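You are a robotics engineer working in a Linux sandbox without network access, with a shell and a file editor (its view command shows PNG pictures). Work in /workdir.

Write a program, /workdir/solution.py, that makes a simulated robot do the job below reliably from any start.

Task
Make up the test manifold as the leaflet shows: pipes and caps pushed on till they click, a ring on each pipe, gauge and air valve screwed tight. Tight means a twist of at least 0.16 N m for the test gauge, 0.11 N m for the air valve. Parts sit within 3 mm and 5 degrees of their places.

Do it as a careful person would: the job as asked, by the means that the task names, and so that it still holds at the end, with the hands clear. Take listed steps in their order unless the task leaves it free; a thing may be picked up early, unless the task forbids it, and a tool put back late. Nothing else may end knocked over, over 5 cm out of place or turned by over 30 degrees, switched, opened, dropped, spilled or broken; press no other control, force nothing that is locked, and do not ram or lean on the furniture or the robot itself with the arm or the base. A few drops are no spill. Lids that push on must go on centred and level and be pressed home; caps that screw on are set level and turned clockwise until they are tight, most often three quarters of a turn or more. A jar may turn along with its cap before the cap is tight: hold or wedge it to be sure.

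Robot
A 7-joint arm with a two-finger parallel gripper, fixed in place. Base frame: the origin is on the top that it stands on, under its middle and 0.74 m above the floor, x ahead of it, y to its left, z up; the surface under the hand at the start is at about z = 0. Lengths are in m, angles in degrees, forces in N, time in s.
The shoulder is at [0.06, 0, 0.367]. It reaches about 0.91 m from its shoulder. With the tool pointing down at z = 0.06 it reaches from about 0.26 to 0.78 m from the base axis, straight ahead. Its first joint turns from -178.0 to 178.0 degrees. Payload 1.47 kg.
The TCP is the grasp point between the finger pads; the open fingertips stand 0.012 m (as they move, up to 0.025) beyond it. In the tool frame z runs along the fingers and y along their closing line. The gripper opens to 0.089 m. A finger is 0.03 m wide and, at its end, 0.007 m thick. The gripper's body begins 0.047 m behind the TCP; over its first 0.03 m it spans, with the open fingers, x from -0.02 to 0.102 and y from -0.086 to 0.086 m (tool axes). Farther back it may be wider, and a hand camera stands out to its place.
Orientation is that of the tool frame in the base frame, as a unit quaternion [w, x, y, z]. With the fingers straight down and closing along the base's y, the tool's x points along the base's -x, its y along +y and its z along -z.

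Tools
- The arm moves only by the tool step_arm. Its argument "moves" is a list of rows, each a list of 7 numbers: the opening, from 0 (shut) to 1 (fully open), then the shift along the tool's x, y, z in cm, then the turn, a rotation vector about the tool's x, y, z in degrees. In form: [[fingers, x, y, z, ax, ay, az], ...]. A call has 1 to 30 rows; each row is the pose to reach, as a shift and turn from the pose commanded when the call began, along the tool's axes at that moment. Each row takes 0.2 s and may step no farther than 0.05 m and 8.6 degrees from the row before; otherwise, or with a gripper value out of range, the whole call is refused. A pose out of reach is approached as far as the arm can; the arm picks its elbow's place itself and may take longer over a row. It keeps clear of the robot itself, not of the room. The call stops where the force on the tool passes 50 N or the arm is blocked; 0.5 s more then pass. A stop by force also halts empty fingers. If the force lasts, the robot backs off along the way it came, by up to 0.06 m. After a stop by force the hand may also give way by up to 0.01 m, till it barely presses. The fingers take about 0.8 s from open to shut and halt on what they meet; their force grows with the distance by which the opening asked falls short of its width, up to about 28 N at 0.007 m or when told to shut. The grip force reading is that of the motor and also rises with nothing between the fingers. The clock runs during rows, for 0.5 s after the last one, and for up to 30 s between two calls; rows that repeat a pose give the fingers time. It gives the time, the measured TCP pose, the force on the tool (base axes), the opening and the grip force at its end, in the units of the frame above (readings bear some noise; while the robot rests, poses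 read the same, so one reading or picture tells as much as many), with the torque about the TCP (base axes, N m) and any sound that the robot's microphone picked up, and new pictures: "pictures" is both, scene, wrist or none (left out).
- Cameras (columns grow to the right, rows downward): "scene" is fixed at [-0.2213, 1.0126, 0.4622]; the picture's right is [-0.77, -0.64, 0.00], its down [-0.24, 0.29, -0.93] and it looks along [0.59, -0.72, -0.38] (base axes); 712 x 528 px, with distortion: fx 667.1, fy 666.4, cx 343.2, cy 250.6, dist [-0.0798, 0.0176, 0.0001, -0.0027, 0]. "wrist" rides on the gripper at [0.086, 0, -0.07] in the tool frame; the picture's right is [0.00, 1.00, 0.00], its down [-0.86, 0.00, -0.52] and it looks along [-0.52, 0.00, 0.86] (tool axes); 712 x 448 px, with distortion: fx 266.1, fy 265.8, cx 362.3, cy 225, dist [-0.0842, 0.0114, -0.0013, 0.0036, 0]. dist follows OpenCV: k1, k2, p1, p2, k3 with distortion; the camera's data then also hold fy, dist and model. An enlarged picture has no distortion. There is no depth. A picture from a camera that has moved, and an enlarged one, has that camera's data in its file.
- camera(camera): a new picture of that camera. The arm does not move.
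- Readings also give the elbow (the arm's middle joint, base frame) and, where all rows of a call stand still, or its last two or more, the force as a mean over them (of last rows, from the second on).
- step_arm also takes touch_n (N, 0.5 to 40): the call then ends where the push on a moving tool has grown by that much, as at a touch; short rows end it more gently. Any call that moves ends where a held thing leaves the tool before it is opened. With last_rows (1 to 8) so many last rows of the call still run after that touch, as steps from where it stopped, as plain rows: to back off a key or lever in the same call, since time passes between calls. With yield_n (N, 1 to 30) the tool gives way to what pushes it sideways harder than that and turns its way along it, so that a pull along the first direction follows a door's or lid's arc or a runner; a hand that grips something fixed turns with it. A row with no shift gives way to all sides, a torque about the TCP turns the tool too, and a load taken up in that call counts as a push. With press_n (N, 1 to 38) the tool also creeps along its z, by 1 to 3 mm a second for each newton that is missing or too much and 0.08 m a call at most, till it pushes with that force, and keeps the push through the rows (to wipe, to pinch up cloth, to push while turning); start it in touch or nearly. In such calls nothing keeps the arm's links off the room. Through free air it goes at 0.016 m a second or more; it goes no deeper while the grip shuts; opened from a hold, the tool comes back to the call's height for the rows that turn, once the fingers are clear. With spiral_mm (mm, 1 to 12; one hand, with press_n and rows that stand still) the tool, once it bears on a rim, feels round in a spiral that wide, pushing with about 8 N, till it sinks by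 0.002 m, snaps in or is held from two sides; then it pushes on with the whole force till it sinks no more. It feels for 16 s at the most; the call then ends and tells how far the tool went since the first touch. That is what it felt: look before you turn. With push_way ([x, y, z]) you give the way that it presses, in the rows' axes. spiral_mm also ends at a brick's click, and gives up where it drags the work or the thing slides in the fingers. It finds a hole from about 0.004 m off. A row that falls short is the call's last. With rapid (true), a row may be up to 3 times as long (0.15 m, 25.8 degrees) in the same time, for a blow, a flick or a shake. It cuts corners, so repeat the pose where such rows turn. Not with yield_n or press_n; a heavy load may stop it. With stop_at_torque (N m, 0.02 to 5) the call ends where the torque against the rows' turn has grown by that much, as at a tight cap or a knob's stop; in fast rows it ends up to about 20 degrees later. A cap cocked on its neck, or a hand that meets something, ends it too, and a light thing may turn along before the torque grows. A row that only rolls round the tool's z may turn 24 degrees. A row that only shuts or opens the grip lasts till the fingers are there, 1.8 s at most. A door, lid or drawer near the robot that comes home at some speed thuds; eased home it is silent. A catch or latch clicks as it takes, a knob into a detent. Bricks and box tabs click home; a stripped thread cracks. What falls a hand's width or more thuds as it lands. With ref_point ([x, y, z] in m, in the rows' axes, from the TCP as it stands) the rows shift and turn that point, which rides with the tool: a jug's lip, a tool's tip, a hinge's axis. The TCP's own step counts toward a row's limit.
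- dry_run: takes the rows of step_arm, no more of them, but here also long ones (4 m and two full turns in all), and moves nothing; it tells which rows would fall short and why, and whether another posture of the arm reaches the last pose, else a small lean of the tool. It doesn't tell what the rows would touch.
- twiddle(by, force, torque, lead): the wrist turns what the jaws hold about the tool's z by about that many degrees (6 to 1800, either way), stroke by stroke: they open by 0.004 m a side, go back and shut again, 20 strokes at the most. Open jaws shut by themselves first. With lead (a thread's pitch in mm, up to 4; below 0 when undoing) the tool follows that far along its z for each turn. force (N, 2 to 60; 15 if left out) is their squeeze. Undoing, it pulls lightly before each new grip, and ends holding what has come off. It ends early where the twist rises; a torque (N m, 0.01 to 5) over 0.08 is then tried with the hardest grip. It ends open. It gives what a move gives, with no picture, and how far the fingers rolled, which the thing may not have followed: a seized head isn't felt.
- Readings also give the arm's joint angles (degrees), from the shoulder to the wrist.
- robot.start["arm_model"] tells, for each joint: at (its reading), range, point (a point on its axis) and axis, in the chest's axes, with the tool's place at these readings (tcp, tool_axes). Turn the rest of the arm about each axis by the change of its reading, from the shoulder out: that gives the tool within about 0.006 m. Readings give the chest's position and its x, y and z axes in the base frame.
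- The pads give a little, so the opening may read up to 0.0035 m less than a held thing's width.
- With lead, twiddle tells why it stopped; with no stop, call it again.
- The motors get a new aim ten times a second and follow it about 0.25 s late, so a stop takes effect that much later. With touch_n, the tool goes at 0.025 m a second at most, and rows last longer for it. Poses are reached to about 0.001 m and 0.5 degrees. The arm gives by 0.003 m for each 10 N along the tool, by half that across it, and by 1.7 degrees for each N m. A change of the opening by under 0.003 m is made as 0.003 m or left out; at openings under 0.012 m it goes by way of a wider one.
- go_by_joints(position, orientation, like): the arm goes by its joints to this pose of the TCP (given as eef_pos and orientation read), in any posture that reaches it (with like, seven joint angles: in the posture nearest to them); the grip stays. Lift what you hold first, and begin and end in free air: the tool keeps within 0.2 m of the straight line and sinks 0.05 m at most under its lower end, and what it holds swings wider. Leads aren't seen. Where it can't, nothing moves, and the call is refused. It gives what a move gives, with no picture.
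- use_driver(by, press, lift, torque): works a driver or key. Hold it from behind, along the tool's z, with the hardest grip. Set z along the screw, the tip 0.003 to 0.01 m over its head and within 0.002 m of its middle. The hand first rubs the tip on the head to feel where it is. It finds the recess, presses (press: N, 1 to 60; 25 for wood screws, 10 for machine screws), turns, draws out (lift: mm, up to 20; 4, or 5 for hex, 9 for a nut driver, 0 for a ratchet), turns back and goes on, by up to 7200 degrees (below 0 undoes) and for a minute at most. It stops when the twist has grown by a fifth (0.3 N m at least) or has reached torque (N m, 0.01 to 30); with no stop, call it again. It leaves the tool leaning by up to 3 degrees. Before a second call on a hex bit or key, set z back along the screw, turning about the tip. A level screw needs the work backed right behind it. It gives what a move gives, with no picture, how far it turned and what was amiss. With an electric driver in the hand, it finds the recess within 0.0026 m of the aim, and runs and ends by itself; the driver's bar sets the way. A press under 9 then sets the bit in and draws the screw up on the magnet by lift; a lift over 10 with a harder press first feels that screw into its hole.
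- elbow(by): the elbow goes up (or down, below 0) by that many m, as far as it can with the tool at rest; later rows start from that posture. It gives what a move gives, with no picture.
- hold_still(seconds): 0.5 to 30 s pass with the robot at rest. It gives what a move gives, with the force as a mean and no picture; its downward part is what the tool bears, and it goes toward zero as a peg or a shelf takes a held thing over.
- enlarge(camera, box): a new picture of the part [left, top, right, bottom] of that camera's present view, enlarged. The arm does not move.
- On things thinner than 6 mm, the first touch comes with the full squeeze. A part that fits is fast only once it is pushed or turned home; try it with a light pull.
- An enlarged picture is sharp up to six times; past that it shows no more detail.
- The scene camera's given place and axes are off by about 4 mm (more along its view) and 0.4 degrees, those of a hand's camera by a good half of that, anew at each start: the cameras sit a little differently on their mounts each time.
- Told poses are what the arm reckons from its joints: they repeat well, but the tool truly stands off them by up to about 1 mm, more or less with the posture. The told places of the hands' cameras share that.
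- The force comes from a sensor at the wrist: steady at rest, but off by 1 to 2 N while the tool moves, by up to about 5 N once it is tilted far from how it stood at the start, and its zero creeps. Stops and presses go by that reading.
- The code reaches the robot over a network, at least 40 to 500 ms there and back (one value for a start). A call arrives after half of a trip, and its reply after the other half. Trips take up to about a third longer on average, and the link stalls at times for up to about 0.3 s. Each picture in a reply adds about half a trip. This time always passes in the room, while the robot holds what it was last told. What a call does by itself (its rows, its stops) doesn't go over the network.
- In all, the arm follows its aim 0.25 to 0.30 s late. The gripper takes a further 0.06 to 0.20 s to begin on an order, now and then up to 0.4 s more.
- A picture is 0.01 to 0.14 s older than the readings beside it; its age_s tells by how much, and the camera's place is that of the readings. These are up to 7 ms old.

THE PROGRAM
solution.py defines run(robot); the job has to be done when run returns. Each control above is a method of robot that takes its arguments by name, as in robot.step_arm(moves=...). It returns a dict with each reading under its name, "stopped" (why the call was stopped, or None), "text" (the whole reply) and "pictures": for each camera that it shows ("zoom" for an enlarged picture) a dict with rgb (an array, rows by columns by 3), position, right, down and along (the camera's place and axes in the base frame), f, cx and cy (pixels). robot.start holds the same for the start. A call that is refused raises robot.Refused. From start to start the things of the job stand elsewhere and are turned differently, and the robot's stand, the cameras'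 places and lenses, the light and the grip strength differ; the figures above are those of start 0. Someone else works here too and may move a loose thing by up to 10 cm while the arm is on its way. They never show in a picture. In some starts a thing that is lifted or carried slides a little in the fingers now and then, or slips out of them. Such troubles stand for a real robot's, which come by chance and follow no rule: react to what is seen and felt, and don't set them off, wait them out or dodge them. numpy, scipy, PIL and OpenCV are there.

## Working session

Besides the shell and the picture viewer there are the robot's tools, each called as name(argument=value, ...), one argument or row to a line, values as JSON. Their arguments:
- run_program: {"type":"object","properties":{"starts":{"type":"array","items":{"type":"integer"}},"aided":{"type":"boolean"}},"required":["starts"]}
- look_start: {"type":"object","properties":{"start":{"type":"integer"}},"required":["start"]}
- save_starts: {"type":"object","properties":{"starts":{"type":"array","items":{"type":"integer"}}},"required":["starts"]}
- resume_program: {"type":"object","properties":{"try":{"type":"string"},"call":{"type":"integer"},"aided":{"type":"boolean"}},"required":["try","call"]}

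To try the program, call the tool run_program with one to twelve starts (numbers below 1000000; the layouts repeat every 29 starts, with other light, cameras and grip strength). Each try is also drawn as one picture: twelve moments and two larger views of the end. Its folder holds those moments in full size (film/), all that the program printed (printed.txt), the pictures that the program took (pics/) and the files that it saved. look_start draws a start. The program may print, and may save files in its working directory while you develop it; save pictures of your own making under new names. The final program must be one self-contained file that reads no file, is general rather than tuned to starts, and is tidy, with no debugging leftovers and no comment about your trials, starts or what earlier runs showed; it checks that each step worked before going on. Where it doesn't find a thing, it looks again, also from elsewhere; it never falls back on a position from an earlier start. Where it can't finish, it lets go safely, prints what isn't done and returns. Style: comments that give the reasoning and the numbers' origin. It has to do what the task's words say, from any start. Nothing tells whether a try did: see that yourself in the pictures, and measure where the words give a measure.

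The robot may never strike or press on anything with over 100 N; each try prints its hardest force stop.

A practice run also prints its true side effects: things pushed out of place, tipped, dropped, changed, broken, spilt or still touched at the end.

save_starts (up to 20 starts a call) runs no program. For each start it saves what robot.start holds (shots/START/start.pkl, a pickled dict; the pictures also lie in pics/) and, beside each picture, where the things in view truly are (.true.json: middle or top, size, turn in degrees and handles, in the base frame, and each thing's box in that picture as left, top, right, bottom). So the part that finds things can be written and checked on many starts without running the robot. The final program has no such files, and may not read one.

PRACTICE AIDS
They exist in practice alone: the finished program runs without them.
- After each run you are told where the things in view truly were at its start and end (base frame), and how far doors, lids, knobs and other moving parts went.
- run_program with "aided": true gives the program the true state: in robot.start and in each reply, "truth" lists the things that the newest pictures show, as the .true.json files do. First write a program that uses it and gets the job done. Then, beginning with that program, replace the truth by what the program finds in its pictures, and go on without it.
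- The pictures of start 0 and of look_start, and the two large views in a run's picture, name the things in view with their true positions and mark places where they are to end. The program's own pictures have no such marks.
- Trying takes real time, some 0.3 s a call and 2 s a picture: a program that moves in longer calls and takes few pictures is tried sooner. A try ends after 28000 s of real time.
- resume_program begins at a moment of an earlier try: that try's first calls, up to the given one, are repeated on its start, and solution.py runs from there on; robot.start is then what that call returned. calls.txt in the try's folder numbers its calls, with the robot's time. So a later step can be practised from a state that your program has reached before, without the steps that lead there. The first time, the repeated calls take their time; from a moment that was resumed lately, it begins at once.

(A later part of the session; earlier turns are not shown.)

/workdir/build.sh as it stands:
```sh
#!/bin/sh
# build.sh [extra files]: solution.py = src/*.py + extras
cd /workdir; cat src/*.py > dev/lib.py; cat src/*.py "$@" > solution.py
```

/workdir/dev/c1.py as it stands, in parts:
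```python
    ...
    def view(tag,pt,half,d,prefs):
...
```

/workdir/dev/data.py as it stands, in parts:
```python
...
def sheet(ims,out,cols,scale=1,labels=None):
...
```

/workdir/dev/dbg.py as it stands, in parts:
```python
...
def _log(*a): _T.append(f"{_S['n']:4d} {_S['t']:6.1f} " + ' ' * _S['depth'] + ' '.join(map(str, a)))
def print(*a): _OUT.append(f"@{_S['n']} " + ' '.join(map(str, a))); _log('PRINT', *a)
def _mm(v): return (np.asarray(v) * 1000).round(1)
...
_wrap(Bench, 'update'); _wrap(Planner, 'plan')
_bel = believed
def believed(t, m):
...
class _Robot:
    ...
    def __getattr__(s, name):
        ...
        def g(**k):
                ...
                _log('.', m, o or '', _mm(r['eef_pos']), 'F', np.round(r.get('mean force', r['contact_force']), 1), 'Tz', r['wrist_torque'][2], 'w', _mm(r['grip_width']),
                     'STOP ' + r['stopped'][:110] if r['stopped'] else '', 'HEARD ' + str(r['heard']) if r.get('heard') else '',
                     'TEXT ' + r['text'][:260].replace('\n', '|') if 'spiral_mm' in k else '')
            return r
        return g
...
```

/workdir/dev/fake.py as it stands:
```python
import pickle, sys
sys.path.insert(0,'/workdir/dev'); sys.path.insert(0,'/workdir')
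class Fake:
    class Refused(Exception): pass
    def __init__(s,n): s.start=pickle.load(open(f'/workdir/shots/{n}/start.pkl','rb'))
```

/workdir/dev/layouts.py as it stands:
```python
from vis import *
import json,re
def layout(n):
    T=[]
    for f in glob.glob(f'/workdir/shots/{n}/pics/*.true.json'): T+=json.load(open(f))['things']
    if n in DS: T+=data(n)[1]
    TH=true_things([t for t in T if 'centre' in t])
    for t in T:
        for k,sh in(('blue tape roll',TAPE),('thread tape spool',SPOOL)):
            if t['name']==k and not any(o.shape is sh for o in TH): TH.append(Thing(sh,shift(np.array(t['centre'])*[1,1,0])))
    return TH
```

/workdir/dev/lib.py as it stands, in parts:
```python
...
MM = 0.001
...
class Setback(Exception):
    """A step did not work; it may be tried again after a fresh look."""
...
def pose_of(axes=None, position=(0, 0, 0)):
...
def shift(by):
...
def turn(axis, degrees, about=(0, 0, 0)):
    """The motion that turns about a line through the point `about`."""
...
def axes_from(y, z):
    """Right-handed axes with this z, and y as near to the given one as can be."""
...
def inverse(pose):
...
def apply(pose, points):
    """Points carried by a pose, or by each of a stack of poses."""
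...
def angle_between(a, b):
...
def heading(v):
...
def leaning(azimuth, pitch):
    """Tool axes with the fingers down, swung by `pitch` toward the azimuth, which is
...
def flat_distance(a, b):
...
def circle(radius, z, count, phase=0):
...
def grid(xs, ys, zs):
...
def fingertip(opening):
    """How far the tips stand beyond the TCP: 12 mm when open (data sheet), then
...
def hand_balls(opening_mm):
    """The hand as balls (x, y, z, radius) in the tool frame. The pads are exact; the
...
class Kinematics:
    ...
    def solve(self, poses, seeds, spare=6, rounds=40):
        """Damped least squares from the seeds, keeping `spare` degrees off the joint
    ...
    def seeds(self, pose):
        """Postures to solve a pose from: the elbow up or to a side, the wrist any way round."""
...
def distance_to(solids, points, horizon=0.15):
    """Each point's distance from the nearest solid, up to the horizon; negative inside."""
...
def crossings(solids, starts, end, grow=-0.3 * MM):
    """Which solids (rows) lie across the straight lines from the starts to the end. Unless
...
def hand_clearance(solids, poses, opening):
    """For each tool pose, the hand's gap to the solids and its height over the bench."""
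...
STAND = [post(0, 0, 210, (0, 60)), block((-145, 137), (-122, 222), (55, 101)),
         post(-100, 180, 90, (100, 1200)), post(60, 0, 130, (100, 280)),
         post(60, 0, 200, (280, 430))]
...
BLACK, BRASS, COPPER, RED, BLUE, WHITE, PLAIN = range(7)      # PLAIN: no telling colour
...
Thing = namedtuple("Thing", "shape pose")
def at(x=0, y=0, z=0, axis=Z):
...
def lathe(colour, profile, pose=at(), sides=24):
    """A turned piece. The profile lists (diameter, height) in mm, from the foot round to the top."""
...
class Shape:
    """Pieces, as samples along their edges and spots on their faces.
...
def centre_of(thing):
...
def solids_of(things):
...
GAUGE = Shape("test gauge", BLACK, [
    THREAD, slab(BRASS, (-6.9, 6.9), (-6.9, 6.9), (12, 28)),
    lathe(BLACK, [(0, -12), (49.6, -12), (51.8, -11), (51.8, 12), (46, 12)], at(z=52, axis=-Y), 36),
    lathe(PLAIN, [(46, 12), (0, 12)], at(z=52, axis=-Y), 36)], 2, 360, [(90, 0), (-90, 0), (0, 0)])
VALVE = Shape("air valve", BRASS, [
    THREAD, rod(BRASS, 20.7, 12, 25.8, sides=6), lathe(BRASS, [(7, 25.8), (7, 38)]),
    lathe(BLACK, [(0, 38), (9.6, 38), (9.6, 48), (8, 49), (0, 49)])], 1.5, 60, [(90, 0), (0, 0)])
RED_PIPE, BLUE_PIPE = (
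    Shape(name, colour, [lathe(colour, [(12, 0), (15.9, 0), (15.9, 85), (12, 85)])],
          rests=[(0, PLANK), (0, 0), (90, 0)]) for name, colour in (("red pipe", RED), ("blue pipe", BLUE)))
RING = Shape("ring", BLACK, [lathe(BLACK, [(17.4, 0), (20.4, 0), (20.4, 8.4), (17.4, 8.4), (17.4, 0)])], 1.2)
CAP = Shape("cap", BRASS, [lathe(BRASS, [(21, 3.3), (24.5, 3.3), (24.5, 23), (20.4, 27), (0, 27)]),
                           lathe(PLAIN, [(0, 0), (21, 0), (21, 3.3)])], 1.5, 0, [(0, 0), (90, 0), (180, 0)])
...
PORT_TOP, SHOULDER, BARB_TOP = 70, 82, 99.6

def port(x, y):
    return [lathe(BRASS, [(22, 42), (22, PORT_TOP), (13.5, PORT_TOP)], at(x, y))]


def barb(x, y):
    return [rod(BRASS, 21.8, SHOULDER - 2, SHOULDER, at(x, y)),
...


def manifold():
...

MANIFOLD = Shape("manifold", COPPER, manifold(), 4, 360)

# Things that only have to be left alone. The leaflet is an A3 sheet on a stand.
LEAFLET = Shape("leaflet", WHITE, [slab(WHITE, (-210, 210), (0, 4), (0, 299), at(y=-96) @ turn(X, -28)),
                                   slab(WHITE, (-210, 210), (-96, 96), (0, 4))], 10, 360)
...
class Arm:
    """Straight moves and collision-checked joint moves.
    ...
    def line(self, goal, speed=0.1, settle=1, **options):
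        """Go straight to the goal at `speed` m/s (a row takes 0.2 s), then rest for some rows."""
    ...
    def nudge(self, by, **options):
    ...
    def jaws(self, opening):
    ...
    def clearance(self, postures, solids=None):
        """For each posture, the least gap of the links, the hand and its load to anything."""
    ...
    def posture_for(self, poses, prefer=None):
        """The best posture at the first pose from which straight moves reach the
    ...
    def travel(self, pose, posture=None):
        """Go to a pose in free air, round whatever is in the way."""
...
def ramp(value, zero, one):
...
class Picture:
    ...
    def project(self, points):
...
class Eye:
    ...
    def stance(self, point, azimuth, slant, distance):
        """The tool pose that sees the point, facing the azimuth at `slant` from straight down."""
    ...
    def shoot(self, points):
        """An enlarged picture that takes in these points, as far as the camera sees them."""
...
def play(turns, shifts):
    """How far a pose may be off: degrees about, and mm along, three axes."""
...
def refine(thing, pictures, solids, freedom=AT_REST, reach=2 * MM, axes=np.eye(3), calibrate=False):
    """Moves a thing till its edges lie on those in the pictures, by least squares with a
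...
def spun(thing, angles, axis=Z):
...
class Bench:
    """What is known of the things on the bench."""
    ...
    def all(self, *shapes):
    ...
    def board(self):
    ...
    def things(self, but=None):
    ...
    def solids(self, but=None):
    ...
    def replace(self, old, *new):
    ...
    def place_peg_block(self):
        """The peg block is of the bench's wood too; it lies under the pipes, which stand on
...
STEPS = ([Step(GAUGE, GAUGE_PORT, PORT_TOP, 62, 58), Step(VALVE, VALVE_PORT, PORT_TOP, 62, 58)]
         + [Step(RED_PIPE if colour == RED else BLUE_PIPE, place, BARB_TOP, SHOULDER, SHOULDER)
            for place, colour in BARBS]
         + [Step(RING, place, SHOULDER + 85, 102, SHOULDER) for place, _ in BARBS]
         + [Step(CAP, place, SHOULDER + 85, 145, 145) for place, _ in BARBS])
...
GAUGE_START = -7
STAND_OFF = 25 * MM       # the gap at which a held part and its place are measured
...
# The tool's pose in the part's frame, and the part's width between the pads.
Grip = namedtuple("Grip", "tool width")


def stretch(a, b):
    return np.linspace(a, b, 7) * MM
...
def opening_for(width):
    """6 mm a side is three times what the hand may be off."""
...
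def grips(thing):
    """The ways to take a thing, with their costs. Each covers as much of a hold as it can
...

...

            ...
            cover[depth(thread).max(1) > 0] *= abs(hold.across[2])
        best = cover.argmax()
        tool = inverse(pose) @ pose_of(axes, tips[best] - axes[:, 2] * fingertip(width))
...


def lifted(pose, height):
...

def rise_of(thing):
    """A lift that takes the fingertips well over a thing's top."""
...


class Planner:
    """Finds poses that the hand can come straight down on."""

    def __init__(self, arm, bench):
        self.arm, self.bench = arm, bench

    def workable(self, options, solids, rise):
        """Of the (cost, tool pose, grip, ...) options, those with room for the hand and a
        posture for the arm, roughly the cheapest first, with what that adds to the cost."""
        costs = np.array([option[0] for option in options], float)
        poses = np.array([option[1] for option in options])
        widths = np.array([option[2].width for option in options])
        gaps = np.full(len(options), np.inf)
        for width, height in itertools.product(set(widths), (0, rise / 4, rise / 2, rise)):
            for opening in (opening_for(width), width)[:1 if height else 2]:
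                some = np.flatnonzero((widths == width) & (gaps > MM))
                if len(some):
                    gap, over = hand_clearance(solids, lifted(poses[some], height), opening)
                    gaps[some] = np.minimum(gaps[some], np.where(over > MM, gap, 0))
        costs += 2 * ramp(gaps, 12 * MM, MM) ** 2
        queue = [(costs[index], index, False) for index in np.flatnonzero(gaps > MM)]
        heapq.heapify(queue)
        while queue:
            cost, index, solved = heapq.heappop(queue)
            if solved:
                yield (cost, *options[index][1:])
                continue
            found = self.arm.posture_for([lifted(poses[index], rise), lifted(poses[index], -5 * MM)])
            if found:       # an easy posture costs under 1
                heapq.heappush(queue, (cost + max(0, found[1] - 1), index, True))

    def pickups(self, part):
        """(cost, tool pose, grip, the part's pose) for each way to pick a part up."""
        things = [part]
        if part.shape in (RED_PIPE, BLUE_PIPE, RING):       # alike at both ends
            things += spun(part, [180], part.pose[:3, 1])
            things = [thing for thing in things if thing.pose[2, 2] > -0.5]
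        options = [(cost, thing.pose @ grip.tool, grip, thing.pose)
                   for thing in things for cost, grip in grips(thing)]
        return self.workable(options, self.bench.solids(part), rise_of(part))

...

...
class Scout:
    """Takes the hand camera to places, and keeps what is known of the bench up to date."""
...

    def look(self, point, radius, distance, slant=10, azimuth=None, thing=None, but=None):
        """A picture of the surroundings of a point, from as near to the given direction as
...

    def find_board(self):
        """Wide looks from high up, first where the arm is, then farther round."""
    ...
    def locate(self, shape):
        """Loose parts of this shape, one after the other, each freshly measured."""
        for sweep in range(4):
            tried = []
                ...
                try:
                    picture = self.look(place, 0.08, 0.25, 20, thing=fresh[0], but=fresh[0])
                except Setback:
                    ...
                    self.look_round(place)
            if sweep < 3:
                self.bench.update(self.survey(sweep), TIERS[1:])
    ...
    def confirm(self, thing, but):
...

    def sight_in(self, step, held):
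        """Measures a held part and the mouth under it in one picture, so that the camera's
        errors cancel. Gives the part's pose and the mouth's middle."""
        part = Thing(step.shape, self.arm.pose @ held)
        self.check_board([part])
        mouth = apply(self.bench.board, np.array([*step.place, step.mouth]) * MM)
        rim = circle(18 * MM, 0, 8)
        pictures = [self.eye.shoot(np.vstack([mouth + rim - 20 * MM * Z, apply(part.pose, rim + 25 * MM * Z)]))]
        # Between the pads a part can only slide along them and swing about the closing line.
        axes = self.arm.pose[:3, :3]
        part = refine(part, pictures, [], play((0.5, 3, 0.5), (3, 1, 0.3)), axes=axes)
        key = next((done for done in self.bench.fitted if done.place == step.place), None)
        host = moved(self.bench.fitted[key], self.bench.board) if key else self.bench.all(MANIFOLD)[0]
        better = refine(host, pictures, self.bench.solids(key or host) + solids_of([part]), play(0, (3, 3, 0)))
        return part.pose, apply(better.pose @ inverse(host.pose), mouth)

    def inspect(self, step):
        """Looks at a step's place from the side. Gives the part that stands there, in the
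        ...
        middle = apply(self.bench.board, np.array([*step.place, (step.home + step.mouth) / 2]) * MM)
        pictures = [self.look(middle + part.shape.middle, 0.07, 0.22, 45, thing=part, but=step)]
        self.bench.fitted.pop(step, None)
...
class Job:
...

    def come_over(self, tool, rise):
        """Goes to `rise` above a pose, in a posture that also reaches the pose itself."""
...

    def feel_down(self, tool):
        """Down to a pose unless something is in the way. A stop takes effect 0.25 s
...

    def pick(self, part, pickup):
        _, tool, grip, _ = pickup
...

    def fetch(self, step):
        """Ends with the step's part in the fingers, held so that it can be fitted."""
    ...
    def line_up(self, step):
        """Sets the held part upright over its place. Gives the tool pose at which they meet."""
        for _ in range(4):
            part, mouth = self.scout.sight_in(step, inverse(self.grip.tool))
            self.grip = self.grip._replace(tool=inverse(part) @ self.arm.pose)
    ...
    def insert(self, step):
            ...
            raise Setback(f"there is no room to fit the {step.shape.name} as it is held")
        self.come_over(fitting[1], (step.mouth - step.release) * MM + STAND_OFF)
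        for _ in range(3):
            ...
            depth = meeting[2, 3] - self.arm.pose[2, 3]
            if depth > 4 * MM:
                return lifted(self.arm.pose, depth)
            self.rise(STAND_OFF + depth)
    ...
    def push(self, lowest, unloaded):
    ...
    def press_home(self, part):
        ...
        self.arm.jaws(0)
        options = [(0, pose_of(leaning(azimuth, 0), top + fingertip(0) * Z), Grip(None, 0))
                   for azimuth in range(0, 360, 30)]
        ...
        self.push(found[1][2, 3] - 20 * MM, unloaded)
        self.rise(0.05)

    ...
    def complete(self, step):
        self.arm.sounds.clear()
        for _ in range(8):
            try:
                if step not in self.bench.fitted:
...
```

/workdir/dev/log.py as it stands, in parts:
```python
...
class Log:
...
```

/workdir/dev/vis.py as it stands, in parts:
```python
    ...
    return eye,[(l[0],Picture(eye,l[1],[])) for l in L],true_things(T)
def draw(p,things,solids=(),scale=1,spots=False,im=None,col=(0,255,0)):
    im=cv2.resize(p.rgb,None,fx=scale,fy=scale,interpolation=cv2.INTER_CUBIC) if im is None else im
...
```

View /workdir/tmp/a.png

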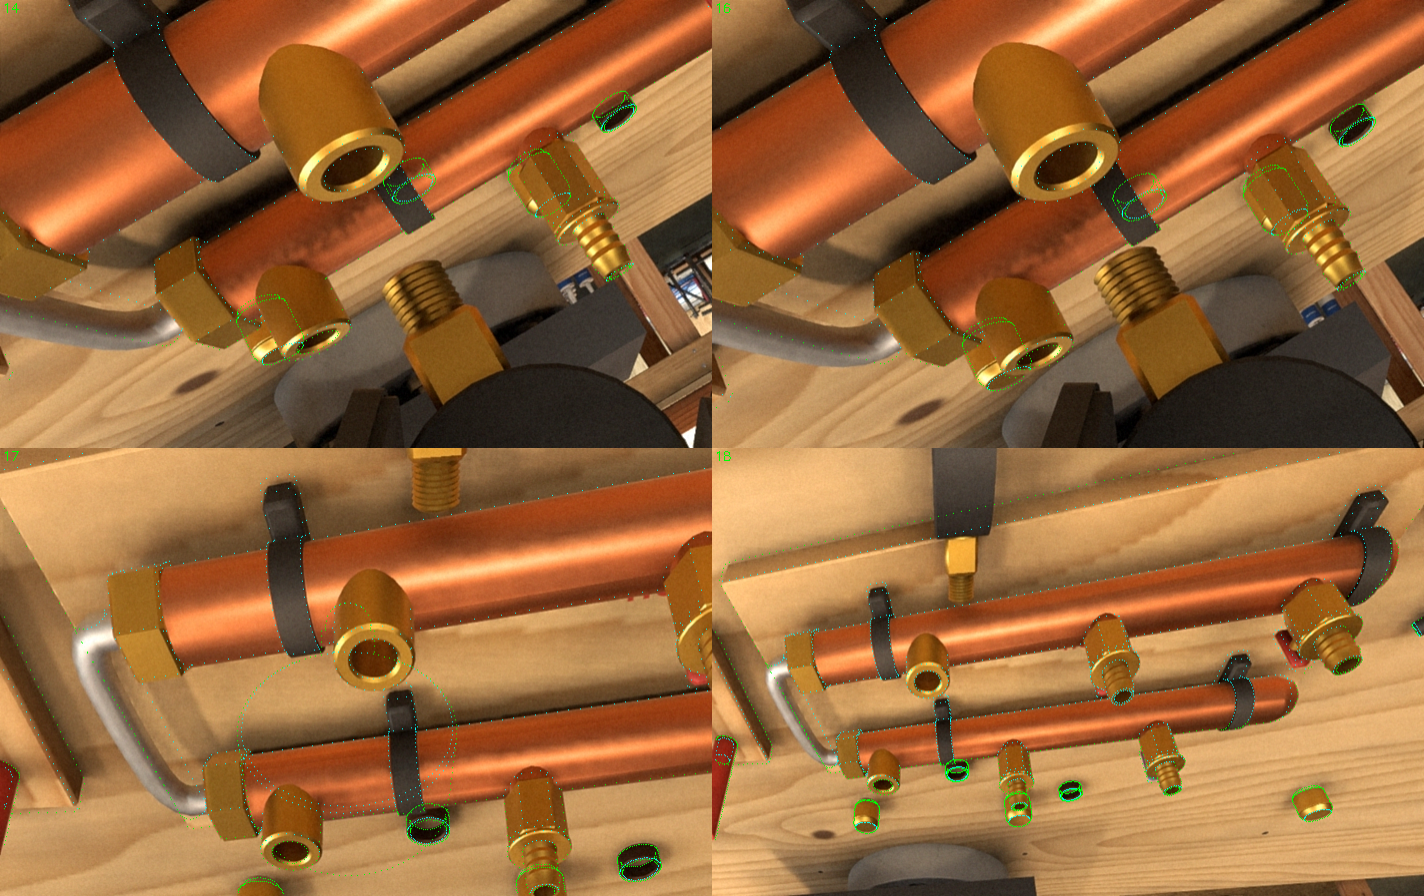

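```bash
cd /workdir && sed -i 's/def draw(p,things,solids=(),/def draw(p,things,solids=[],/' dev/vis.py; export OMP_NUM_THREADS=1 OPENBLAS_NUM_THREADS=1; python tmp/u2.py; grep "sight_in (\|spiral\|HEARD" runs/014_start7/trace.txt | sed 's/  */ /g; s/TEXT.*//' | cut -c1-150 | cut -d' ' -f2,4-
```

```text
4 14 test gauge tilt true 0 prior 0.2 fit 4.3 prior-true [-1.1  0.3 -0.8] fit-true [-1.3  1.5 -1.1] toolx [ 0.7 -0.4 -0.6] 0.48
4 16 test gauge tilt true 4 prior 0.2 fit 1.1 prior-true [-1.   1.3 -0.9] fit-true [-0.7  1.9 -1.4] toolx [ 0.7 -0.4 -0.6] 0.42
7 14 test gauge tilt true 0 prior 0.1 fit 0.2 prior-true [ 0.2  0.1 -0.1] fit-true [0.4 0.6 0.3] toolx [ 1.  -0.1  0. ] 0.66
7 23 air valve tilt true 0 prior 0.2 fit 4.3 prior-true [-0.5  0.5  0.8] fit-true [ 0.5  2.  -0.3] toolx [ 0.   0.7 -0.7] 0.32
7 25 air valve tilt true 5 prior 0.2 fit 0.6 prior-true [0.8 1.6 0.2] fit-true [0.8 1.6 0.3] toolx [ 0.   0.6 -0.8] 0.36
7 34 red pipe tilt true 0 prior 0.3 fit 1.8 prior-true [-0.2 -0.5  0.2] fit-true [ 0.  -0.7  0.3] toolx [ 0. -1.  0.] 0.92
7 40 red pipe tilt true 0 prior 0.2 fit 1.7 prior-true [ 0.4 -0.5  0. ] fit-true [ 0.3 -0.3  0.1] toolx [-0.3 -1.  -0. ] 0.94
7 46 blue pipe tilt true 1 prior 0.2 fit 1.8 prior-true [-0.2 -0.2  0.2] fit-true [1.5 1.2 0.3] toolx [0.7 0.7 0. ] 0.88
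7 52 blue pipe tilt true 1 prior 0.2 fit 2.5 prior-true [-0.4 -1.   0.3] fit-true [-0.8  1.   0.4] toolx [-0.5  0.9 -0. ] 1.00
7 58 ring tilt true 0 prior 0.3 fit 0.7 prior-true [-0.2  0.   0.4] fit-true [-0.3  1.1  0.6] toolx [-1.  -0.3 -0. ] 0.41
7 66 ring tilt true 0 prior 0.1 fit 1.3 prior-true [0.6 0.1 0.3] fit-true [ 0.6 -0.1  0.1] toolx [-0.3  1.   0. ] 0.68
53 < sight_in (P[340.4 385.5 95.3]z[-0. 0. 1.]x-97 [339.6 385.6 70. ]) cpu0
138 < sight_in (P[260.5 433.8 94.3]z[ 0. -0.08 1. ]x0 [259.6 430. 70. ]) cpu0
141 < sight_in (P[259.7 429.3 95.8]z[0. 0.01 1. ]x0 [259.5 429.6 70. ]) cpu0
145 . 2r [0. 0. 0.] {'press_n': 8, 'spiral_mm': 4} [259.4 452. 91.7] F [-0.2 -0. 4.9] Tz -0.01 w 20.7 STOP stopped in row 2: it sank and bears 
226 < sight_in (P[339.7 296.6 124.8]z[ 0.01 -0.03 1. ]x-90 [339.5 295.5 99.6]) cpu0
235 . 5r [0. 0.2 0. ] [340.1 297.2 157.5] F [-6.7 -8.2 22.1] Tz -0.01 w 15.5 HEARD snap 
258 < sight_in (P[339.6 206.9 124.6]z[-0.01 -0.03 1. ]x-90 [339.6 205.6 99.6]) cpu0
266 . 5r [ 0. 0.2 -0. ] [340.2 205.8 156.5] F [-5.9 -5.8 18.5] Tz -0.07 w 15.5 HEARD snap 
289 < sight_in (P[260.3 341.5 124.8]z[0.03 0.02 1. ]x-90 [260. 340. 99.6]) cpu0
299 . 5r [0. 0.2 0. ] [258.7 339.2 155.5] F [-3.7 -6.2 22.3] Tz 0.0 w 15.9 HEARD snap 
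322 < sight_in (P[259.7 250.3 125. ]z[-0.01 0.04 1. ]x-90 [260.1 249.9 99.6]) cpu0
331 . 5r [ 0. 0.2 -0. ] [260.8 248.2 157.1] F [-7.3 -3.9 20.8] Tz 0.04 w 15.5 HEARD snap 
354 < sight_in (P[339.8 296.1 192.4]z[-0.01 0. 1. ]x45 [339.2 295.5 167. ]) cpu0
393 < sight_in (P[340.6 204.8 191.9]z[-0.01 0.02 1. ]x-60 [340.5 203.5 167. ]) cpu0
```

```bash
cd /workdir && sed -i 's/r=refine(h,\[p\],\[\],play((0.5,3,0.5),(3,1,0.3)),axes=d\[.tool.\]\[:3,:3\])/r=refine(h,[p],[],play(0,(3,3,0)))/; s/sheet(ims\[1:10\].*/sheet([ims[k] for k in (0,2,3,7,9,10)],"tmp\/a.png",3,.66)/' tmp/u2.py; export OMP_NUM_THREADS=1 OPENBLAS_NUM_THREADS=1; python tmp/u2.py
```

```text
4 14 test gauge tilt true 0 prior 0.2 fit 0.2 prior-true [-1.1  0.3 -0.8] fit-true [ 0.6  1.2 -0.8] toolx [ 0.7 -0.4 -0.6] 0.42
4 16 test gauge tilt true 4 prior 0.2 fit 0.2 prior-true [-1.   1.3 -0.9] fit-true [ 1.   1.6 -0.9] toolx [ 0.7 -0.4 -0.6] 0.39
7 14 test gauge tilt true 0 prior 0.1 fit 0.1 prior-true [ 0.2  0.1 -0.1] fit-true [ 0.2  0.6 -0.1] toolx [ 1.  -0.1  0. ] 0.67
7 23 air valve tilt true 0 prior 0.2 fit 0.2 prior-true [-0.5  0.5  0.8] fit-true [0.4 1.1 0.8] toolx [ 0.   0.7 -0.7] 0.14
7 25 air valve tilt true 5 prior 0.2 fit 0.2 prior-true [0.8 1.6 0.2] fit-true [0.8 3.2 0.2] toolx [ 0.   0.6 -0.8] 0.37
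7 34 red pipe tilt true 0 prior 0.3 fit 0.3 prior-true [-0.2 -0.5  0.2] fit-true [-0.   0.6  0.2] toolx [ 0. -1.  0.] 0.92
7 40 red pipe tilt true 0 prior 0.2 fit 0.2 prior-true [ 0.4 -0.5  0. ] fit-true [0.6 0.7 0. ] toolx [-0.3 -1.  -0. ] 0.94
7 46 blue pipe tilt true 1 prior 0.2 fit 0.2 prior-true [-0.2 -0.2  0.2] fit-true [0.5 0.4 0.2] toolx [0.7 0.7 0. ] 0.88
7 52 blue pipe tilt true 1 prior 0.2 fit 0.2 prior-true [-0.4 -1.   0.3] fit-true [-0.2 -0.5  0.3] toolx [-0.5  0.9 -0. ] 0.99
7 58 ring tilt true 0 prior 0.3 fit 0.3 prior-true [-0.2  0.   0.4] fit-true [-0.1  1.1  0.4] toolx [-1.  -0.3 -0. ] 0.40
7 66 ring tilt true 0 prior 0.1 fit 0.1 prior-true [0.6 0.1 0.3] fit-true [0.5 0.2 0.3] toolx [-0.3  1.   0. ] 0.67
```

View /workdir/tmp/a.png

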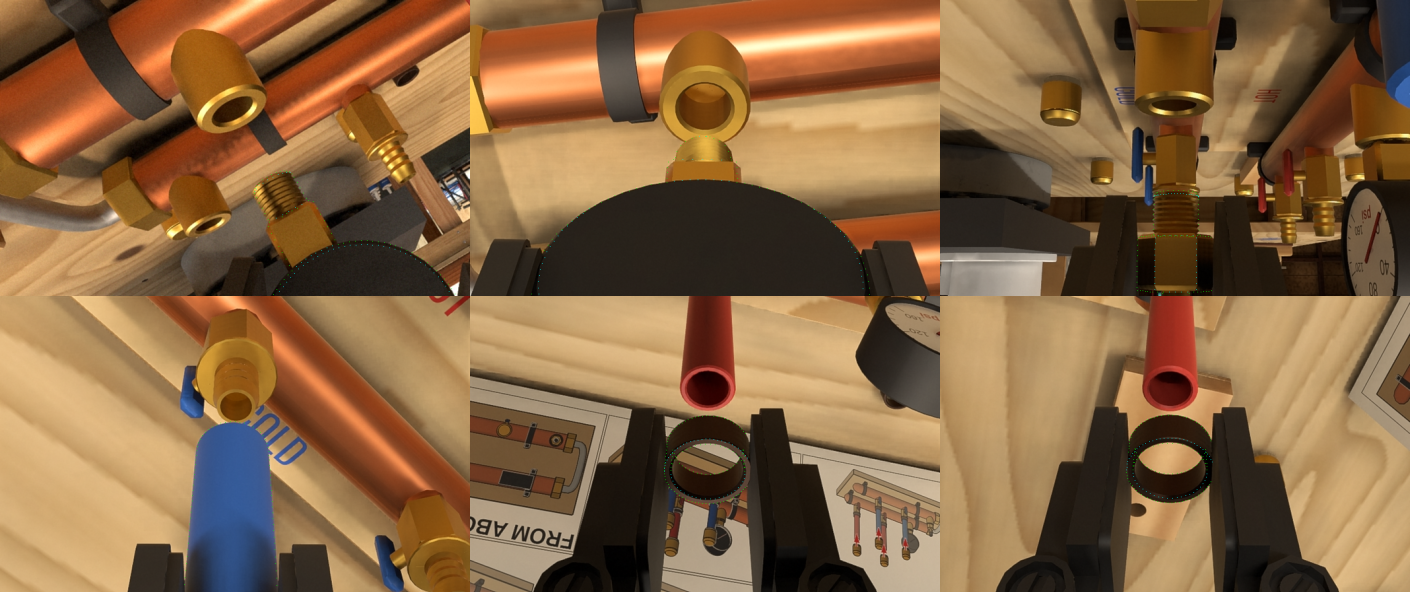

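```bash
cd /workdir && cat > dev/ed.py <<'E'
def sub(f,a,b):
    f=__import__('glob').glob(f'/workdir/src/{f}*')[0] if '/' not in f else f
    s=open(f).read(); assert s.count(a)==1,(f,a,s.count(a)); open(f,'w').write(s.replace(a,b))
def between(f,a,b,new):
    """replace from start of a up to (not including) b"""
    f=__import__('glob').glob(f'/workdir/src/{f}*')[0] if '/' not in f else f
    s=open(f).read(); assert s.count(a)==1,(f,a,s.count(a)); i=s.index(a); j=s.index(b,i+1) if b else len(s); open(f,'w').write(s[:i]+new+s[j:])
E
PYTHONPATH=dev python - <<'E'
from ed import *
between('35','def port(x, y):','def barb','''def port(x, y):
    return [lathe(BRASS, [(22, 42), (22, PORT_TOP - 1), (20, PORT_TOP), (13.5, PORT_TOP)], at(x, y))]


''')
sub('35','''MANIFOLD = Shape("manifold", COPPER, manifold(), 4, 360)
''','''MANIFOLD = Shape("manifold", COPPER, manifold(), 4, 360)
PORT, BARB = Shape("port", BRASS, port(0, 0)), Shape("barb", BRASS, barb(0, 0))
''')
between('80','    def look(self','    def find_board','''    def look(self, point, radius, distance, slant=10, azimuth=None, unhidden=False):
        """A picture of the surroundings of a point, from as near to the given direction as
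        the arm can get. With `unhidden`, nothing but what stands at the point may be in the way."""
        inward = heading(self.arm.kin.shoulder - point)      # the wrist is at ease facing the column
        wanted = leaning(inward if azimuth is None else azimuth, slant)[:, 2]
        others = [solid for solid in self.bench.solids() if flat_distance(solid.pose[:3, 3], point) > 0.03]
        ways = itertools.product(inward + np.arange(-180, 180, 30), (-35, -20, -5, 10, 25, 35, 45, 55))
        for way in sorted(ways, key=lambda w: angle_between(wanted, leaning(*w)[:, 2]) + abs(w[0] - inward) / 12):
            pose = self.eye.stance(point, *way, distance)
            if unhidden and crossings(others, point + circle(12 * MM, 0, 8), (pose @ self.eye.mount)[:3, 3]).any():
                continue
            found = self.arm.posture_for([pose])
            if found and self.arm.clearance(found[0][None])[0] > 0.025:
                self.arm.travel(pose, found[0])
                return self.eye.shoot(point + circle(radius, 0, 12))
        if unhidden:
            return self.look(point, radius, distance, slant, azimuth)
        raise Setback("a place cannot be looked at")

''')
sub('80','20, thing=fresh[0], but=fresh[0])','20, unhidden=True)')
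sub('80','45, thing=part, but=step)]','45, unhidden=True)]')
between('80','    def sight_in','    def inspect','''    def sight_in(self, step, held):
        """Measures a held part and the mouth under it in one picture, so that the camera's
        errors cancel. Gives the part's pose and the mouth's middle."""
        part = Thing(step.shape, self.arm.pose @ held)
        seat = self.bench.board @ at(*step.place)
        host = (Thing(PORT, seat) if step.mouth == PORT_TOP else Thing(BARB, seat) if step.mouth == BARB_TOP
                else Thing(RED_PIPE, seat @ at(z=SHOULDER)))
        mouth, rim = apply(seat, step.mouth * MM * Z), circle(18 * MM, 0, 8)
        pictures = [self.eye.shoot(np.vstack([mouth + rim - 20 * MM * Z, apply(part.pose, rim + 25 * MM * Z)]))]
        # A picture tells nothing along its view. Heights are twice as sure as places
        # (four times in variance), so a shift across the view is shared out like that.
        axes = axes_from(self.arm.pose[:3, 1], (mouth - pictures[0].pose[:3, 3]) * (1, 1, 4))
        part = refine(part, pictures, [], play(0, (3, 3, 0)), axes=axes)
        seen = refine(host, pictures, solids_of([part]), play(0, (3, 3, 0)), axes=axes)
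        return part.pose, apply(seen.pose @ inverse(host.pose), mouth)

''')
sub('90','''            if depth > 4 * MM:
                return''','''            # A part that has sunk farther out than the spiral goes has slid off the rim.
            if depth > 4 * MM and flat_distance(meeting[:3, 3], self.arm.pose[:3, 3]) < 5 * MM:
                return''')
E
./build.sh; cat > tmp/u3.py <<'E'
import sys; sys.path.insert(0,'dev')
from layouts import *
np.set_printoptions(suppress=True,linewidth=200)
for n,sh in((0,VALVE),(18,VALVE),(27,CAP)):
    B=Bench();B.loose=layout(n);B.place_peg_block();arm=Arm(Fake(n),B.solids);pl=Planner(arm,B)
    part=min(B.all(sh),key=lambda t:flat_distance(centre_of(t),arm.kin.shoulder));c=centre_of(part)
    print(n,sh.name,(c*1000).round(),'axis',part.pose[:3,2].round(2),'near',[(t.shape.name,(centre_of(t)*1000).round().tolist(),round(float(distance_to(solids_of([t]),c[None])[0])*1000)) for t in B.things(part) if distance_to(solids_of([t]),c[None])[0]<.06])
    for cost,g in grips(part):
        T=part.pose@g.tool
        gs=[hand_clearance(S,np.array([lifted(T,h) for h in(0,.02,.04,.07)]),opening_for(g.width))[0].min()*1000 for S in(STAND,solids_of(B.things(part)))]
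        if min(gs)>-4 and (sh is VALVE or np.random.rand()<.4): print('   z',T[:3,2].round(2),'x',T[:3,0].round(1),'w',g.width,np.round(gs),[arm.posture_for([lifted(T,h)]) is not None for h in(0,.07)],arm.kin.solve(np.broadcast_to(T,(len(arm.kin.seeds(T)),4,4)),arm.kin.seeds(T))[1].sum())
E
export OMP_NUM_THREADS=1 OPENBLAS_NUM_THREADS=1; python tmp/u3.py | head -50
```

```text
0 air valve [149.  79.   9.] axis [-0.63  0.78  0.  ] near []
18 air valve [ 392. -120.    9.] axis [ 1.   -0.09  0.  ] near [('gauge block', [360.0, -37.0, 9.0], 12)]
   z [-0.04 -0.5  -0.87] x [ 0.1  0.9 -0.5] w 0.049 [44. -0.] [True, True] 15
   z [-0.02 -0.26 -0.97] x [ 0.1  1.  -0.3] w 0.049 [44.  0.] [True, True] 16
   z [ 0.04  0.5  -0.87] x [0.1 0.9 0.5] w 0.049 [44. -3.] [True, True] 13
   z [ 0.06  0.7  -0.71] x [0.1 0.7 0.7] w 0.049 [44.  1.] [True, True] 12
   z [ 0.08  0.86 -0.5 ] x [0.  0.5 0.9] w 0.049 [44.  2.] [True, True] 12
   z [ 0.08  0.86 -0.5 ] x [-0.  -0.5 -0.9] w 0.049 [44.  2.] [True, True] 14
   z [ 0.06  0.7  -0.71] x [-0.1 -0.7 -0.7] w 0.049 [44.  1.] [True, True] 14
   z [ 0.04  0.5  -0.87] x [-0.1 -0.9 -0.5] w 0.049 [44. -3.] [True, True] 14
   z [-0.02 -0.26 -0.97] x [-0.1 -1.   0.3] w 0.049 [44.  0.] [True, True] 15
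   z [-0.04 -0.5  -0.87] x [-0.1 -0.9  0.5] w 0.049 [44. -0.] [True, True] 18
   z [-0.06 -0.7  -0.71] x [-0.1 -0.7  0.7] w 0.049 [44. -3.] [True, True] 14
   z [-0.08 -0.86 -0.5 ] x [-0.  -0.5  0.9] w 0.049 [44. -4.] [True, True] 12
27 cap [152.  20.  14.] axis [0. 0. 1.] near []
   z [-0.87  0.02 -0.5 ] x [-0.5  0.   0.9] w 0.0245 [-2.  3.] [True, True] 16
```

```bash
cd /workdir && PYTHONPATH=dev python - <<'E'
from ed import *
sub('70','''Grip = namedtuple("Grip", "tool width")
''','''Grip = namedtuple("Grip", "tool width")
# A tool pose at which a part is taken or left, and the straight way up from there.
Reach = namedtuple("Reach", "cost tool grip way", defaults=[Z])
''')
between('70','        best = cover.argmax()','def rise_of','''        # Either edge of the pads may serve too, where a neighbour is in the way of their middle.
        for best in {np.argmax(cover * band) for band in (1, offsets[:, 0] > 9 * MM, offsets[:, 0] < -9 * MM)}:
            tool = inverse(pose) @ pose_of(axes, tips[best] - axes[:, 2] * fingertip(width))
            if cover[best] > 0.25:
                cost = 2 * (1 - cover[best]) + (pitch / 55) ** 2 + 3 * abs(across[2])
                yield cost + 2 * (best != cover.argmax()), Grip(tool, width)


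def lifted(pose, height, way=Z):
    return shift(height * way) @ pose


''')
between('70','class Planner:',None,'''class Planner:
    """Finds poses that the hand can come down on in a straight line."""

    def __init__(self, arm, bench):
        self.arm, self.bench = arm, bench

    def workable(self, reaches, solids, rise):
        """The reaches with room for the hand and a posture for the arm, the cheapest first.
        Each test adds to the cost, and is made only when a reach's turn has come."""

        def room(reach):
            way_down = np.array([lifted(reach.tool, rise * part, reach.way) for part in (0, 0.25, 0.5, 1)])
            gap, height = np.min([np.min(hand_clearance(solids, poses, opening), axis=1) for poses, opening in (
                (way_down, opening_for(reach.grip.width)), (way_down[:1], reach.grip.width))], axis=0)
            return 2 * ramp(gap, 12 * MM, MM) ** 2 if min(gap, height) > MM else np.inf

        def ease(reach):
            found = self.arm.posture_for([lifted(reach.tool, height, reach.way) for height in (rise, -5 * MM)])
            return max(0, found[1] - 1) if found else np.inf        # an easy posture costs under 1

        queue = sorted((reach.cost, index, (room, ease)) for index, reach in enumerate(reaches))
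        while queue and queue[0][0] < np.inf:
            cost, index, tests = heapq.heappop(queue)
            if tests:
                heapq.heappush(queue, (cost + tests[0](reaches[index]), index, tests[1:]))
            else:
                yield reaches[index]._replace(cost=cost)

    def pickups(self, part):
        things = [part]
        if part.shape in (RED_PIPE, BLUE_PIPE, RING):       # alike at both ends
            things += spun(part, [180], part.pose[:3, 1])
            things = [thing for thing in things if thing.pose[2, 2] > -0.5]
        reaches = [Reach(cost, thing.pose @ grip.tool, grip) for thing in things for cost, grip in grips(thing)]
        if part.shape not in (RED_PIPE, BLUE_PIPE):
            # Along leaning fingers, a part comes out from under the edge of the robot's stand.
            reaches += [Reach(cost + 1, tool, grip, -tool[:3, 2]) for cost, tool, grip, _ in reaches if tool[2, 2] > -0.9]
        return self.workable(reaches, self.bench.solids(part), rise_of(part.shape))

    def fitting(self, step, grip, any_way=False):
        """The best reach at which to fit a part so held; None if there is none."""
        lean = angle_between(grip.tool[:3, 2], -Z)
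        if lean > 77 or abs(grip.tool[2, 1]) > 0.8:
            return None
        seat = self.bench.board @ at(*step.place, step.release)
        yaws = [GAUGE_START] if step.shape is GAUGE and not any_way else range(0, 360, 15)
        # The fingers close round a ring's or cap's own pipe, so that one is no obstacle.
        solids = [solid for solid in self.bench.solids()
                  if flat_distance(solid.pose[:3, 3], seat[:3, 3]) > 5 * MM or solid.pose[2, 3] < BARB_TOP * MM]
        reaches = [Reach((lean / 55) ** 2 + 3 * abs(grip.tool[2, 1]), seat @ turn(Z, yaw) @ grip.tool, grip)
                   for yaw in yaws]
        return next(self.workable(reaches, solids, (step.mouth - step.release) * MM + STAND_OFF), None)

    def direct(self, part, step, any_way=False):
        """The best pickup that also lets the part be fitted; None if there is none."""
        best, least = None, np.inf
        for pickup in self.pickups(part):
            if pickup.cost > least - 0.2 or best and pickup.cost > best.cost + 1:
                break
            fitting = self.fitting(step, pickup.grip, any_way)
            if fitting and pickup.cost + fitting.cost < least:
                best, least = pickup, pickup.cost + fitting.cost
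        return best

    def lay_downs(self, shape, grip, but=None):
        """The reaches at which to lay a part so held on free bench."""
        solids = self.bench.solids(but)
        spots = apply(self.bench.board, grid(np.arange(-0.4, 0.41, 0.02), np.arange(-0.22, 0.15, 0.02), [0]))
        room = distance_to(solids, spots + np.array([[10], [70]])[..., None] * MM * Z, 0.09).min(0)
        # The hand can lean every way at about 0.45 m from the arm's column.
        costs = 20 * (0.09 - room) + 4 * np.abs(np.linalg.norm((spots - self.arm.kin.shoulder)[:, :2], axis=1) - 0.45)
        reaches = []
        for _ in range(3):
            best = costs.argmin()
            for (tilt, _), roll, yaw in itertools.product(shape.rests, range(0, 360, shape.fold or 15), range(0, 360, 30)):
                pose = turn(Z, yaw) @ turn(X, tilt) @ turn(Z, roll) @ shift(-shape.middle)
                height = -apply(pose, shape.corners)[:, 2].min()
                tool = shift(spots[best] + height * Z) @ pose @ grip.tool
                if height < 15 * MM and abs(tool[2, 1]) < 0.13 and tool[2, 2] < -0.45 and room[best] > shape.radius:
                    reaches.append(Reach(costs[best], tool, grip))
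            costs[np.linalg.norm(spots - spots[best], axis=1) < 0.12] = np.inf
        return self.workable(reaches, solids, rise_of(shape))

    def plan(self, part, step):
        """A pickup and, where no grip serves for the fitting too, a way to lay the part down
        so that one does. A gauge that faces another way is the last resort."""
        pickup = self.direct(part, step)
        if pickup:
            return pickup, None
        for pickup in itertools.islice(self.pickups(part), 60):
            for lay_down in itertools.islice(self.lay_downs(part.shape, pickup.grip, part), 24):
                self.bench.replace(part, laid := Thing(part.shape, lay_down.tool @ inverse(pickup.grip.tool)))
                serves = self.direct(laid, step)
                self.bench.replace(laid, part)
                if serves and serves.cost < 3:
                    return pickup, lay_down
        return self.direct(part, step, any_way=True), None


''')
between('70','def rise_of','class Planner','''def rise_of(shape):
    """A lift that takes a part, or the fingertips, well over a neighbour of its kind."""
    return 0.11 if shape in (RED_PIPE, BLUE_PIPE) else 0.07


''')
between('90','    def come_over','    def feel_down','''    def come_over(self, reach, rise):
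        """Goes to the top of a reach's way, in a posture that also gets to its bottom."""
        top, bottom = (lifted(reach.tool, height, reach.way) for height in (rise, -5 * MM))
        found = self.arm.posture_for([top, bottom])
        if not found:
            raise Setback("a pose is out of reach")
        self.arm.travel(top, found[0])

    def rise(self, height, way=Z):
        """Straight out, after which the arm is free and its reading is its aim."""
        self.arm.nudge(height * way, speed=0.06)
        self.arm.aim = self.arm.pose

''')
between('90','    def pick(','    def fetch','''    def pick(self, part, reach):
        shape, grip, rise = part.shape, reach.grip, rise_of(part.shape)
        self.arm.jaws(opening_for(grip.width))
        self.come_over(reach, rise)
        tool = self.scout.confirm(part, part).pose @ inverse(part.pose) @ reach.tool
        self.arm.line(lifted(tool, rise, reach.way))
        try:
            if not self.arm.line(tool, touch_n=5):
                raise Setback(f"the hand met something on its way down to the {shape.name}")
            self.arm.jaws(0)
            if abs(self.arm.width - grip.width) > 4 * MM:       # the pads give by up to 3.5 mm
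                self.arm.jaws(opening_for(grip.width))
                raise Setback(f"the fingers did not close on the {shape.name}")
            self.bench.replace(part)
            self.grip = grip._replace(tool=grip.tool @ inverse(tool) @ self.arm.pose)
            self.arm.load = np.c_[apply(inverse(grip.tool), shape.spots[:40]), np.full(40, 5 * MM)]
        finally:
            self.rise(rise, reach.way)

    def put_down(self, shape, reach):
        self.come_over(reach, rise_of(shape))
        if self.arm.line(lifted(reach.tool, 15 * MM), touch_n=5):
            self.feel_down(lifted(reach.tool, -2 * MM))
        self.arm.jaws(opening_for(reach.grip.width))
        self.bench.loose.append(Thing(shape, reach.tool @ inverse(reach.grip.tool)))
        self.rise(rise_of(shape))

''')
sub('90','self.come_over(fitting[1], ','self.come_over(fitting, ')
between('90','        options = [(0, pose_of(leaning','        self.rise(0.05)','''        reaches = [Reach(0, pose_of(leaning(azimuth, 0), top + fingertip(0) * Z), Grip(None, 0))
                   for azimuth in range(0, 360, 30)]
        reach = next(self.planner.workable(reaches, STAND + solids_of(self.bench.loose), 0.04), None)
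        if not reach:
            raise Setback(f"the {part.shape.name} cannot be reached from above")
        self.come_over(reach, 0.04)
        self.arm.line(lifted(reach.tool, 6 * MM), settle=3, touch_n=4)
        unloaded = self.arm.force[2]
        self.feel_down(lifted(reach.tool, -3 * MM))
        self.push(reach.tool[2, 3] - 20 * MM, unloaded)
''')
sub('/workdir/dev/dbg.py','''_bel = believed''','''_TN={'test gauge':GAUGE,'air valve':VALVE,'black crimp ring':RING,'push-fit cap':CAP,'red pipe stub':RED_PIPE,'blue pipe stub':BLUE_PIPE,'manifold board':MANIFOLD}
_si = Scout.sight_in
def _sight(self, step, held):
    r = _si(self, step, held); prior = Thing(step.shape, self.arm.pose @ held)
    for t in _S['truth'] or []:
        if _TN.get(t['name']) is step.shape and np.linalg.norm(centre_of(prior) - t['centre']) < .03:
            _log('INHAND', step.shape.name, 'true-prior', _mm(t['centre'] - centre_of(prior)), 'true-fit', _mm(t['centre'] - apply(r[0], step.shape.middle)), 'tilt', t['tilt'], 'fit %.0f' % angle_between(r[0][:3, 2], Z), 'pic', len(_P) - 1)
    return r
Scout.sight_in = _sight
_bel = believed''')
sub('/workdir/dev/dbg.py',"""'STOP ' + r['stopped'][:110] if""","""'STOP ' + r['stopped'].split('; the commanded')[0].replace('the force on the tool changed by as much as was asked','touch')[:110] if""")
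sub('/workdir/dev/dbg.py',"""r['text'][:260].replace('\\n', '|')""","""r['text'][-330:].replace('\\n', '|')""")
sub('90','''        for _ in range(8):
            try:''','''        for _ in range(4):
            try:''')
sub('80','''for sweep in range(4):''','''for sweep in range(2):''')
sub('80','''if sweep < 3:''','''if sweep < 1:''')
E
./build.sh dev/dbg.py; cat > tmp/t9.py <<'E'
import sys; sys.path.insert(0,'dev')
from layouts import *
import time
def desc(r): return f"c{r.cost:.1f} p{np.degrees(np.arcsin(-r.tool[2,0])):.0f} w{r.grip.width*1000:.0f}"+(' skew' if abs(r.tool[2,1])>.05 else '')+(' along' if r.way[2]<1 else '')
for n in map(int,sys.argv[1:]):
    B=Bench();B.loose=layout(n);B.place_peg_block()
    if not B.all(MANIFOLD): print(n,'no board');continue
    if not B.all(LEAFLET): B.loose.append(Thing(LEAFLET,B.board@at(0,283)))
    arm=Arm(Fake(n),B.solids);pl=Planner(arm,B);txt=[];t00=time.time()
    for st in STEPS:
        ps=B.all(st.shape)
        if ps:
            part=ps[0];t0=time.time()
            pk,ld=pl.plan(part,st);dt=time.time()-t0
            if not pk: txt.append(f"[{st.shape.name} FAIL {'' if next(pl.pickups(part),None) else 'NOPICK'} {dt:.0f}s]")
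            elif ld: txt.append(f"[{st.shape.name[:4]} RESTAGE {desc(pk)} / {desc(ld)} {dt:.0f}s]")
            else:
                f=pl.fitting(st,pk.grip)
                if pk.cost+f.cost>2.2: txt.append(f"{st.shape.name[:4]} {desc(pk)} / {desc(f)}")
            B.replace(part)
        B.fitted[st]=Thing(st.shape,at(*st.place,st.home))
    print(n,f'{time.time()-t00:.0f}s',', '.join(txt),flush=True)
E
export OMP_NUM_THREADS=1 OPENBLAS_NUM_THREADS=1; (timeout 550 python tmp/t9.py 0 18 27 1 3 6 > tmp/a.txt 2>&1 & timeout 550 python tmp/t9.py 13 17 19 22 23 24 26 > tmp/b.txt 2>&1; wait; cat tmp/a.txt tmp/b.txt)
```

```text
0 31s test c1.3 p-45 w52 / c1.5 p43 w52 skew, [air valve FAIL NOPICK 1s], ring c1.7 p-30 w20 / c0.8 p-30 w20
18 42s [air  RESTAGE c3.4 p0 w49 / c0.0 p0 w49 2s], ring c1.8 p15 w20 / c0.5 p15 w20
27 38s test c2.2 p45 w52 along / c0.7 p-45 w52, air  c2.2 p-45 w21 / c2.0 p45 w21
1 38s [test RESTAGE c0.4 p-0 w52 / c0.2 p-0 w52 14s], [air  RESTAGE c0.7 p15 w21 / c0.2 p15 w21 2s], ring c1.7 p30 w20 / c0.8 p30 w20
3 39s test c2.7 p-45 w52 / c3.8 p30 w52 skew, [air  RESTAGE c0.2 p-0 w49 / c0.1 p-0 w49 2s]
6 37s [air  RESTAGE c0.8 p-0 w21 / c0.0 p-0 w21 2s]
13 40s [air  RESTAGE c0.2 p-0 w21 / c0.1 p-0 w21 2s], ring c1.7 p30 w20 / c0.8 p30 w20
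17 32s [air  RESTAGE c0.7 p-0 w49 / c0.1 p-0 w49 3s]
19 41s [test RESTAGE c0.4 p-0 w52 / c0.3 p-0 w52 8s], [air  RESTAGE c0.5 p-15 w49 / c0.3 p-15 w49 3s]
22 35s [air  RESTAGE c0.8 p-0 w21 / c0.1 p-0 w21 3s]
23 32s [test RESTAGE c0.4 p-0 w52 / c0.2 p-0 w52 8s], air  c2.3 p-60 w21 / c1.5 p30 w21, ring c2.5 p15 w20 / c0.5 p15 w20
24 39s test c1.2 p-45 w52 / c1.5 p43 w52 skew, [air  RESTAGE c0.2 p-0 w21 / c0.0 p-0 w21 2s], ring c1.9 p-15 w20 / c0.5 p-15 w20
26 30s test c1.2 p-45 w52 / c1.5 p43 w52 skew, [air  RESTAGE c0.2 p-0 w21 / c0.0 p-0 w21 3s]
```

```bash
cd /workdir && cat > tmp/u3.py <<'E'
import sys; sys.path.insert(0,'dev')
from layouts import *
np.set_printoptions(suppress=True,linewidth=200)
B=Bench();B.loose=layout(0);arm=Arm(Fake(0),B.solids);part=B.all(VALVE)[0];R=[]
for dy in(0,-15,15,-30,30):
  th=spun(part,[dy])[0]
  for cost,g in grips(th):
    T=th.pose@g.tool;b=hand_balls(round(opening_for(g.width)/MM))
    P=np.array([lifted(T,h,-T[:3,2]) for h in(0,.02,.04,.07)]);D=distance_to(STAND,apply(P,b[:,:3]))-b[:,3];k=np.unravel_index(D.argmin(),D.shape)
    R.append((round(D.min()*1000),dy,round(cost,1),T[:3,2].round(2).tolist(),T[2,0].round(1),g.width,int(k[0]),(b[k[1],:3]*1000).round().tolist(),round(hand_clearance([],P,opening_for(g.width))[1].min()*1000)))
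for dy in(0,-15,15,30):
    for r in sorted([r for r in R if r[1]==dy and r[-1]>0])[::-1][:2]: print(r)
eye,P,TH,b,pics=ready(0)
ims=[]
for tag,p in P:
    if tag[0]=='air valve' or tag in(('survey',.3,50),('survey',.3,0)):
        im=p.rgb.copy();s=STAND[1];C=apply(s.pose,grid((-1,1),(-1,1),(-1,1))*s.half)
        for i in range(8):
            for j in range(i):
                if bin(i^j).count('1')==1:
                    for u,v in p.project(np.linspace(C[i],C[j],60)): cv2.circle(im,(int(np.clip(u,-9,9999)),int(np.clip(v,-9,9999))),1,(0,255,0),-1)
        ims.append(im)
sheet(ims,'tmp/a.png',2,.8)
E
export OMP_NUM_THREADS=1 OPENBLAS_NUM_THREADS=1; python tmp/u3.py
```

```text
(-1, 0, np.float64(1.9), [-0.67, -0.55, -0.5], np.float64(0.9), 0.049, 0, [12.0, 57.0, -35.0], 3)
(-10, 0, np.float64(1.5), [-0.55, -0.44, -0.71], np.float64(0.7), 0.049, 0, [12.0, 62.0, -41.0], 4)
(13, -15, np.float64(1.9), [-0.79, -0.35, -0.5], np.float64(0.9), 0.049, 0, [12.0, 46.0, -22.0], 3)
(2, -15, np.float64(1.5), [-0.65, -0.29, -0.71], np.float64(0.7), 0.049, 0, [12.0, 46.0, -22.0], 4)
(0, 15, np.float64(2.0), [-0.57, 0.42, -0.71], np.float64(-0.7), 0.0207, 0, [-12.0, 37.0, -25.0], 3)
(-1, 15, np.float64(2.0), [-0.57, 0.42, -0.71], np.float64(0.7), 0.0207, 0, [27.0, -48.0, -50.0], 3)
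(9, 30, np.float64(2.0), [-0.66, 0.25, -0.71], np.float64(0.7), 0.0207, 0, [12.0, -32.0, -19.0], 3)
(9, 30, np.float64(2.0), [-0.66, 0.25, -0.71], np.float64(-0.7), 0.0207, 0, [-12.0, 32.0, -19.0], 3)
```

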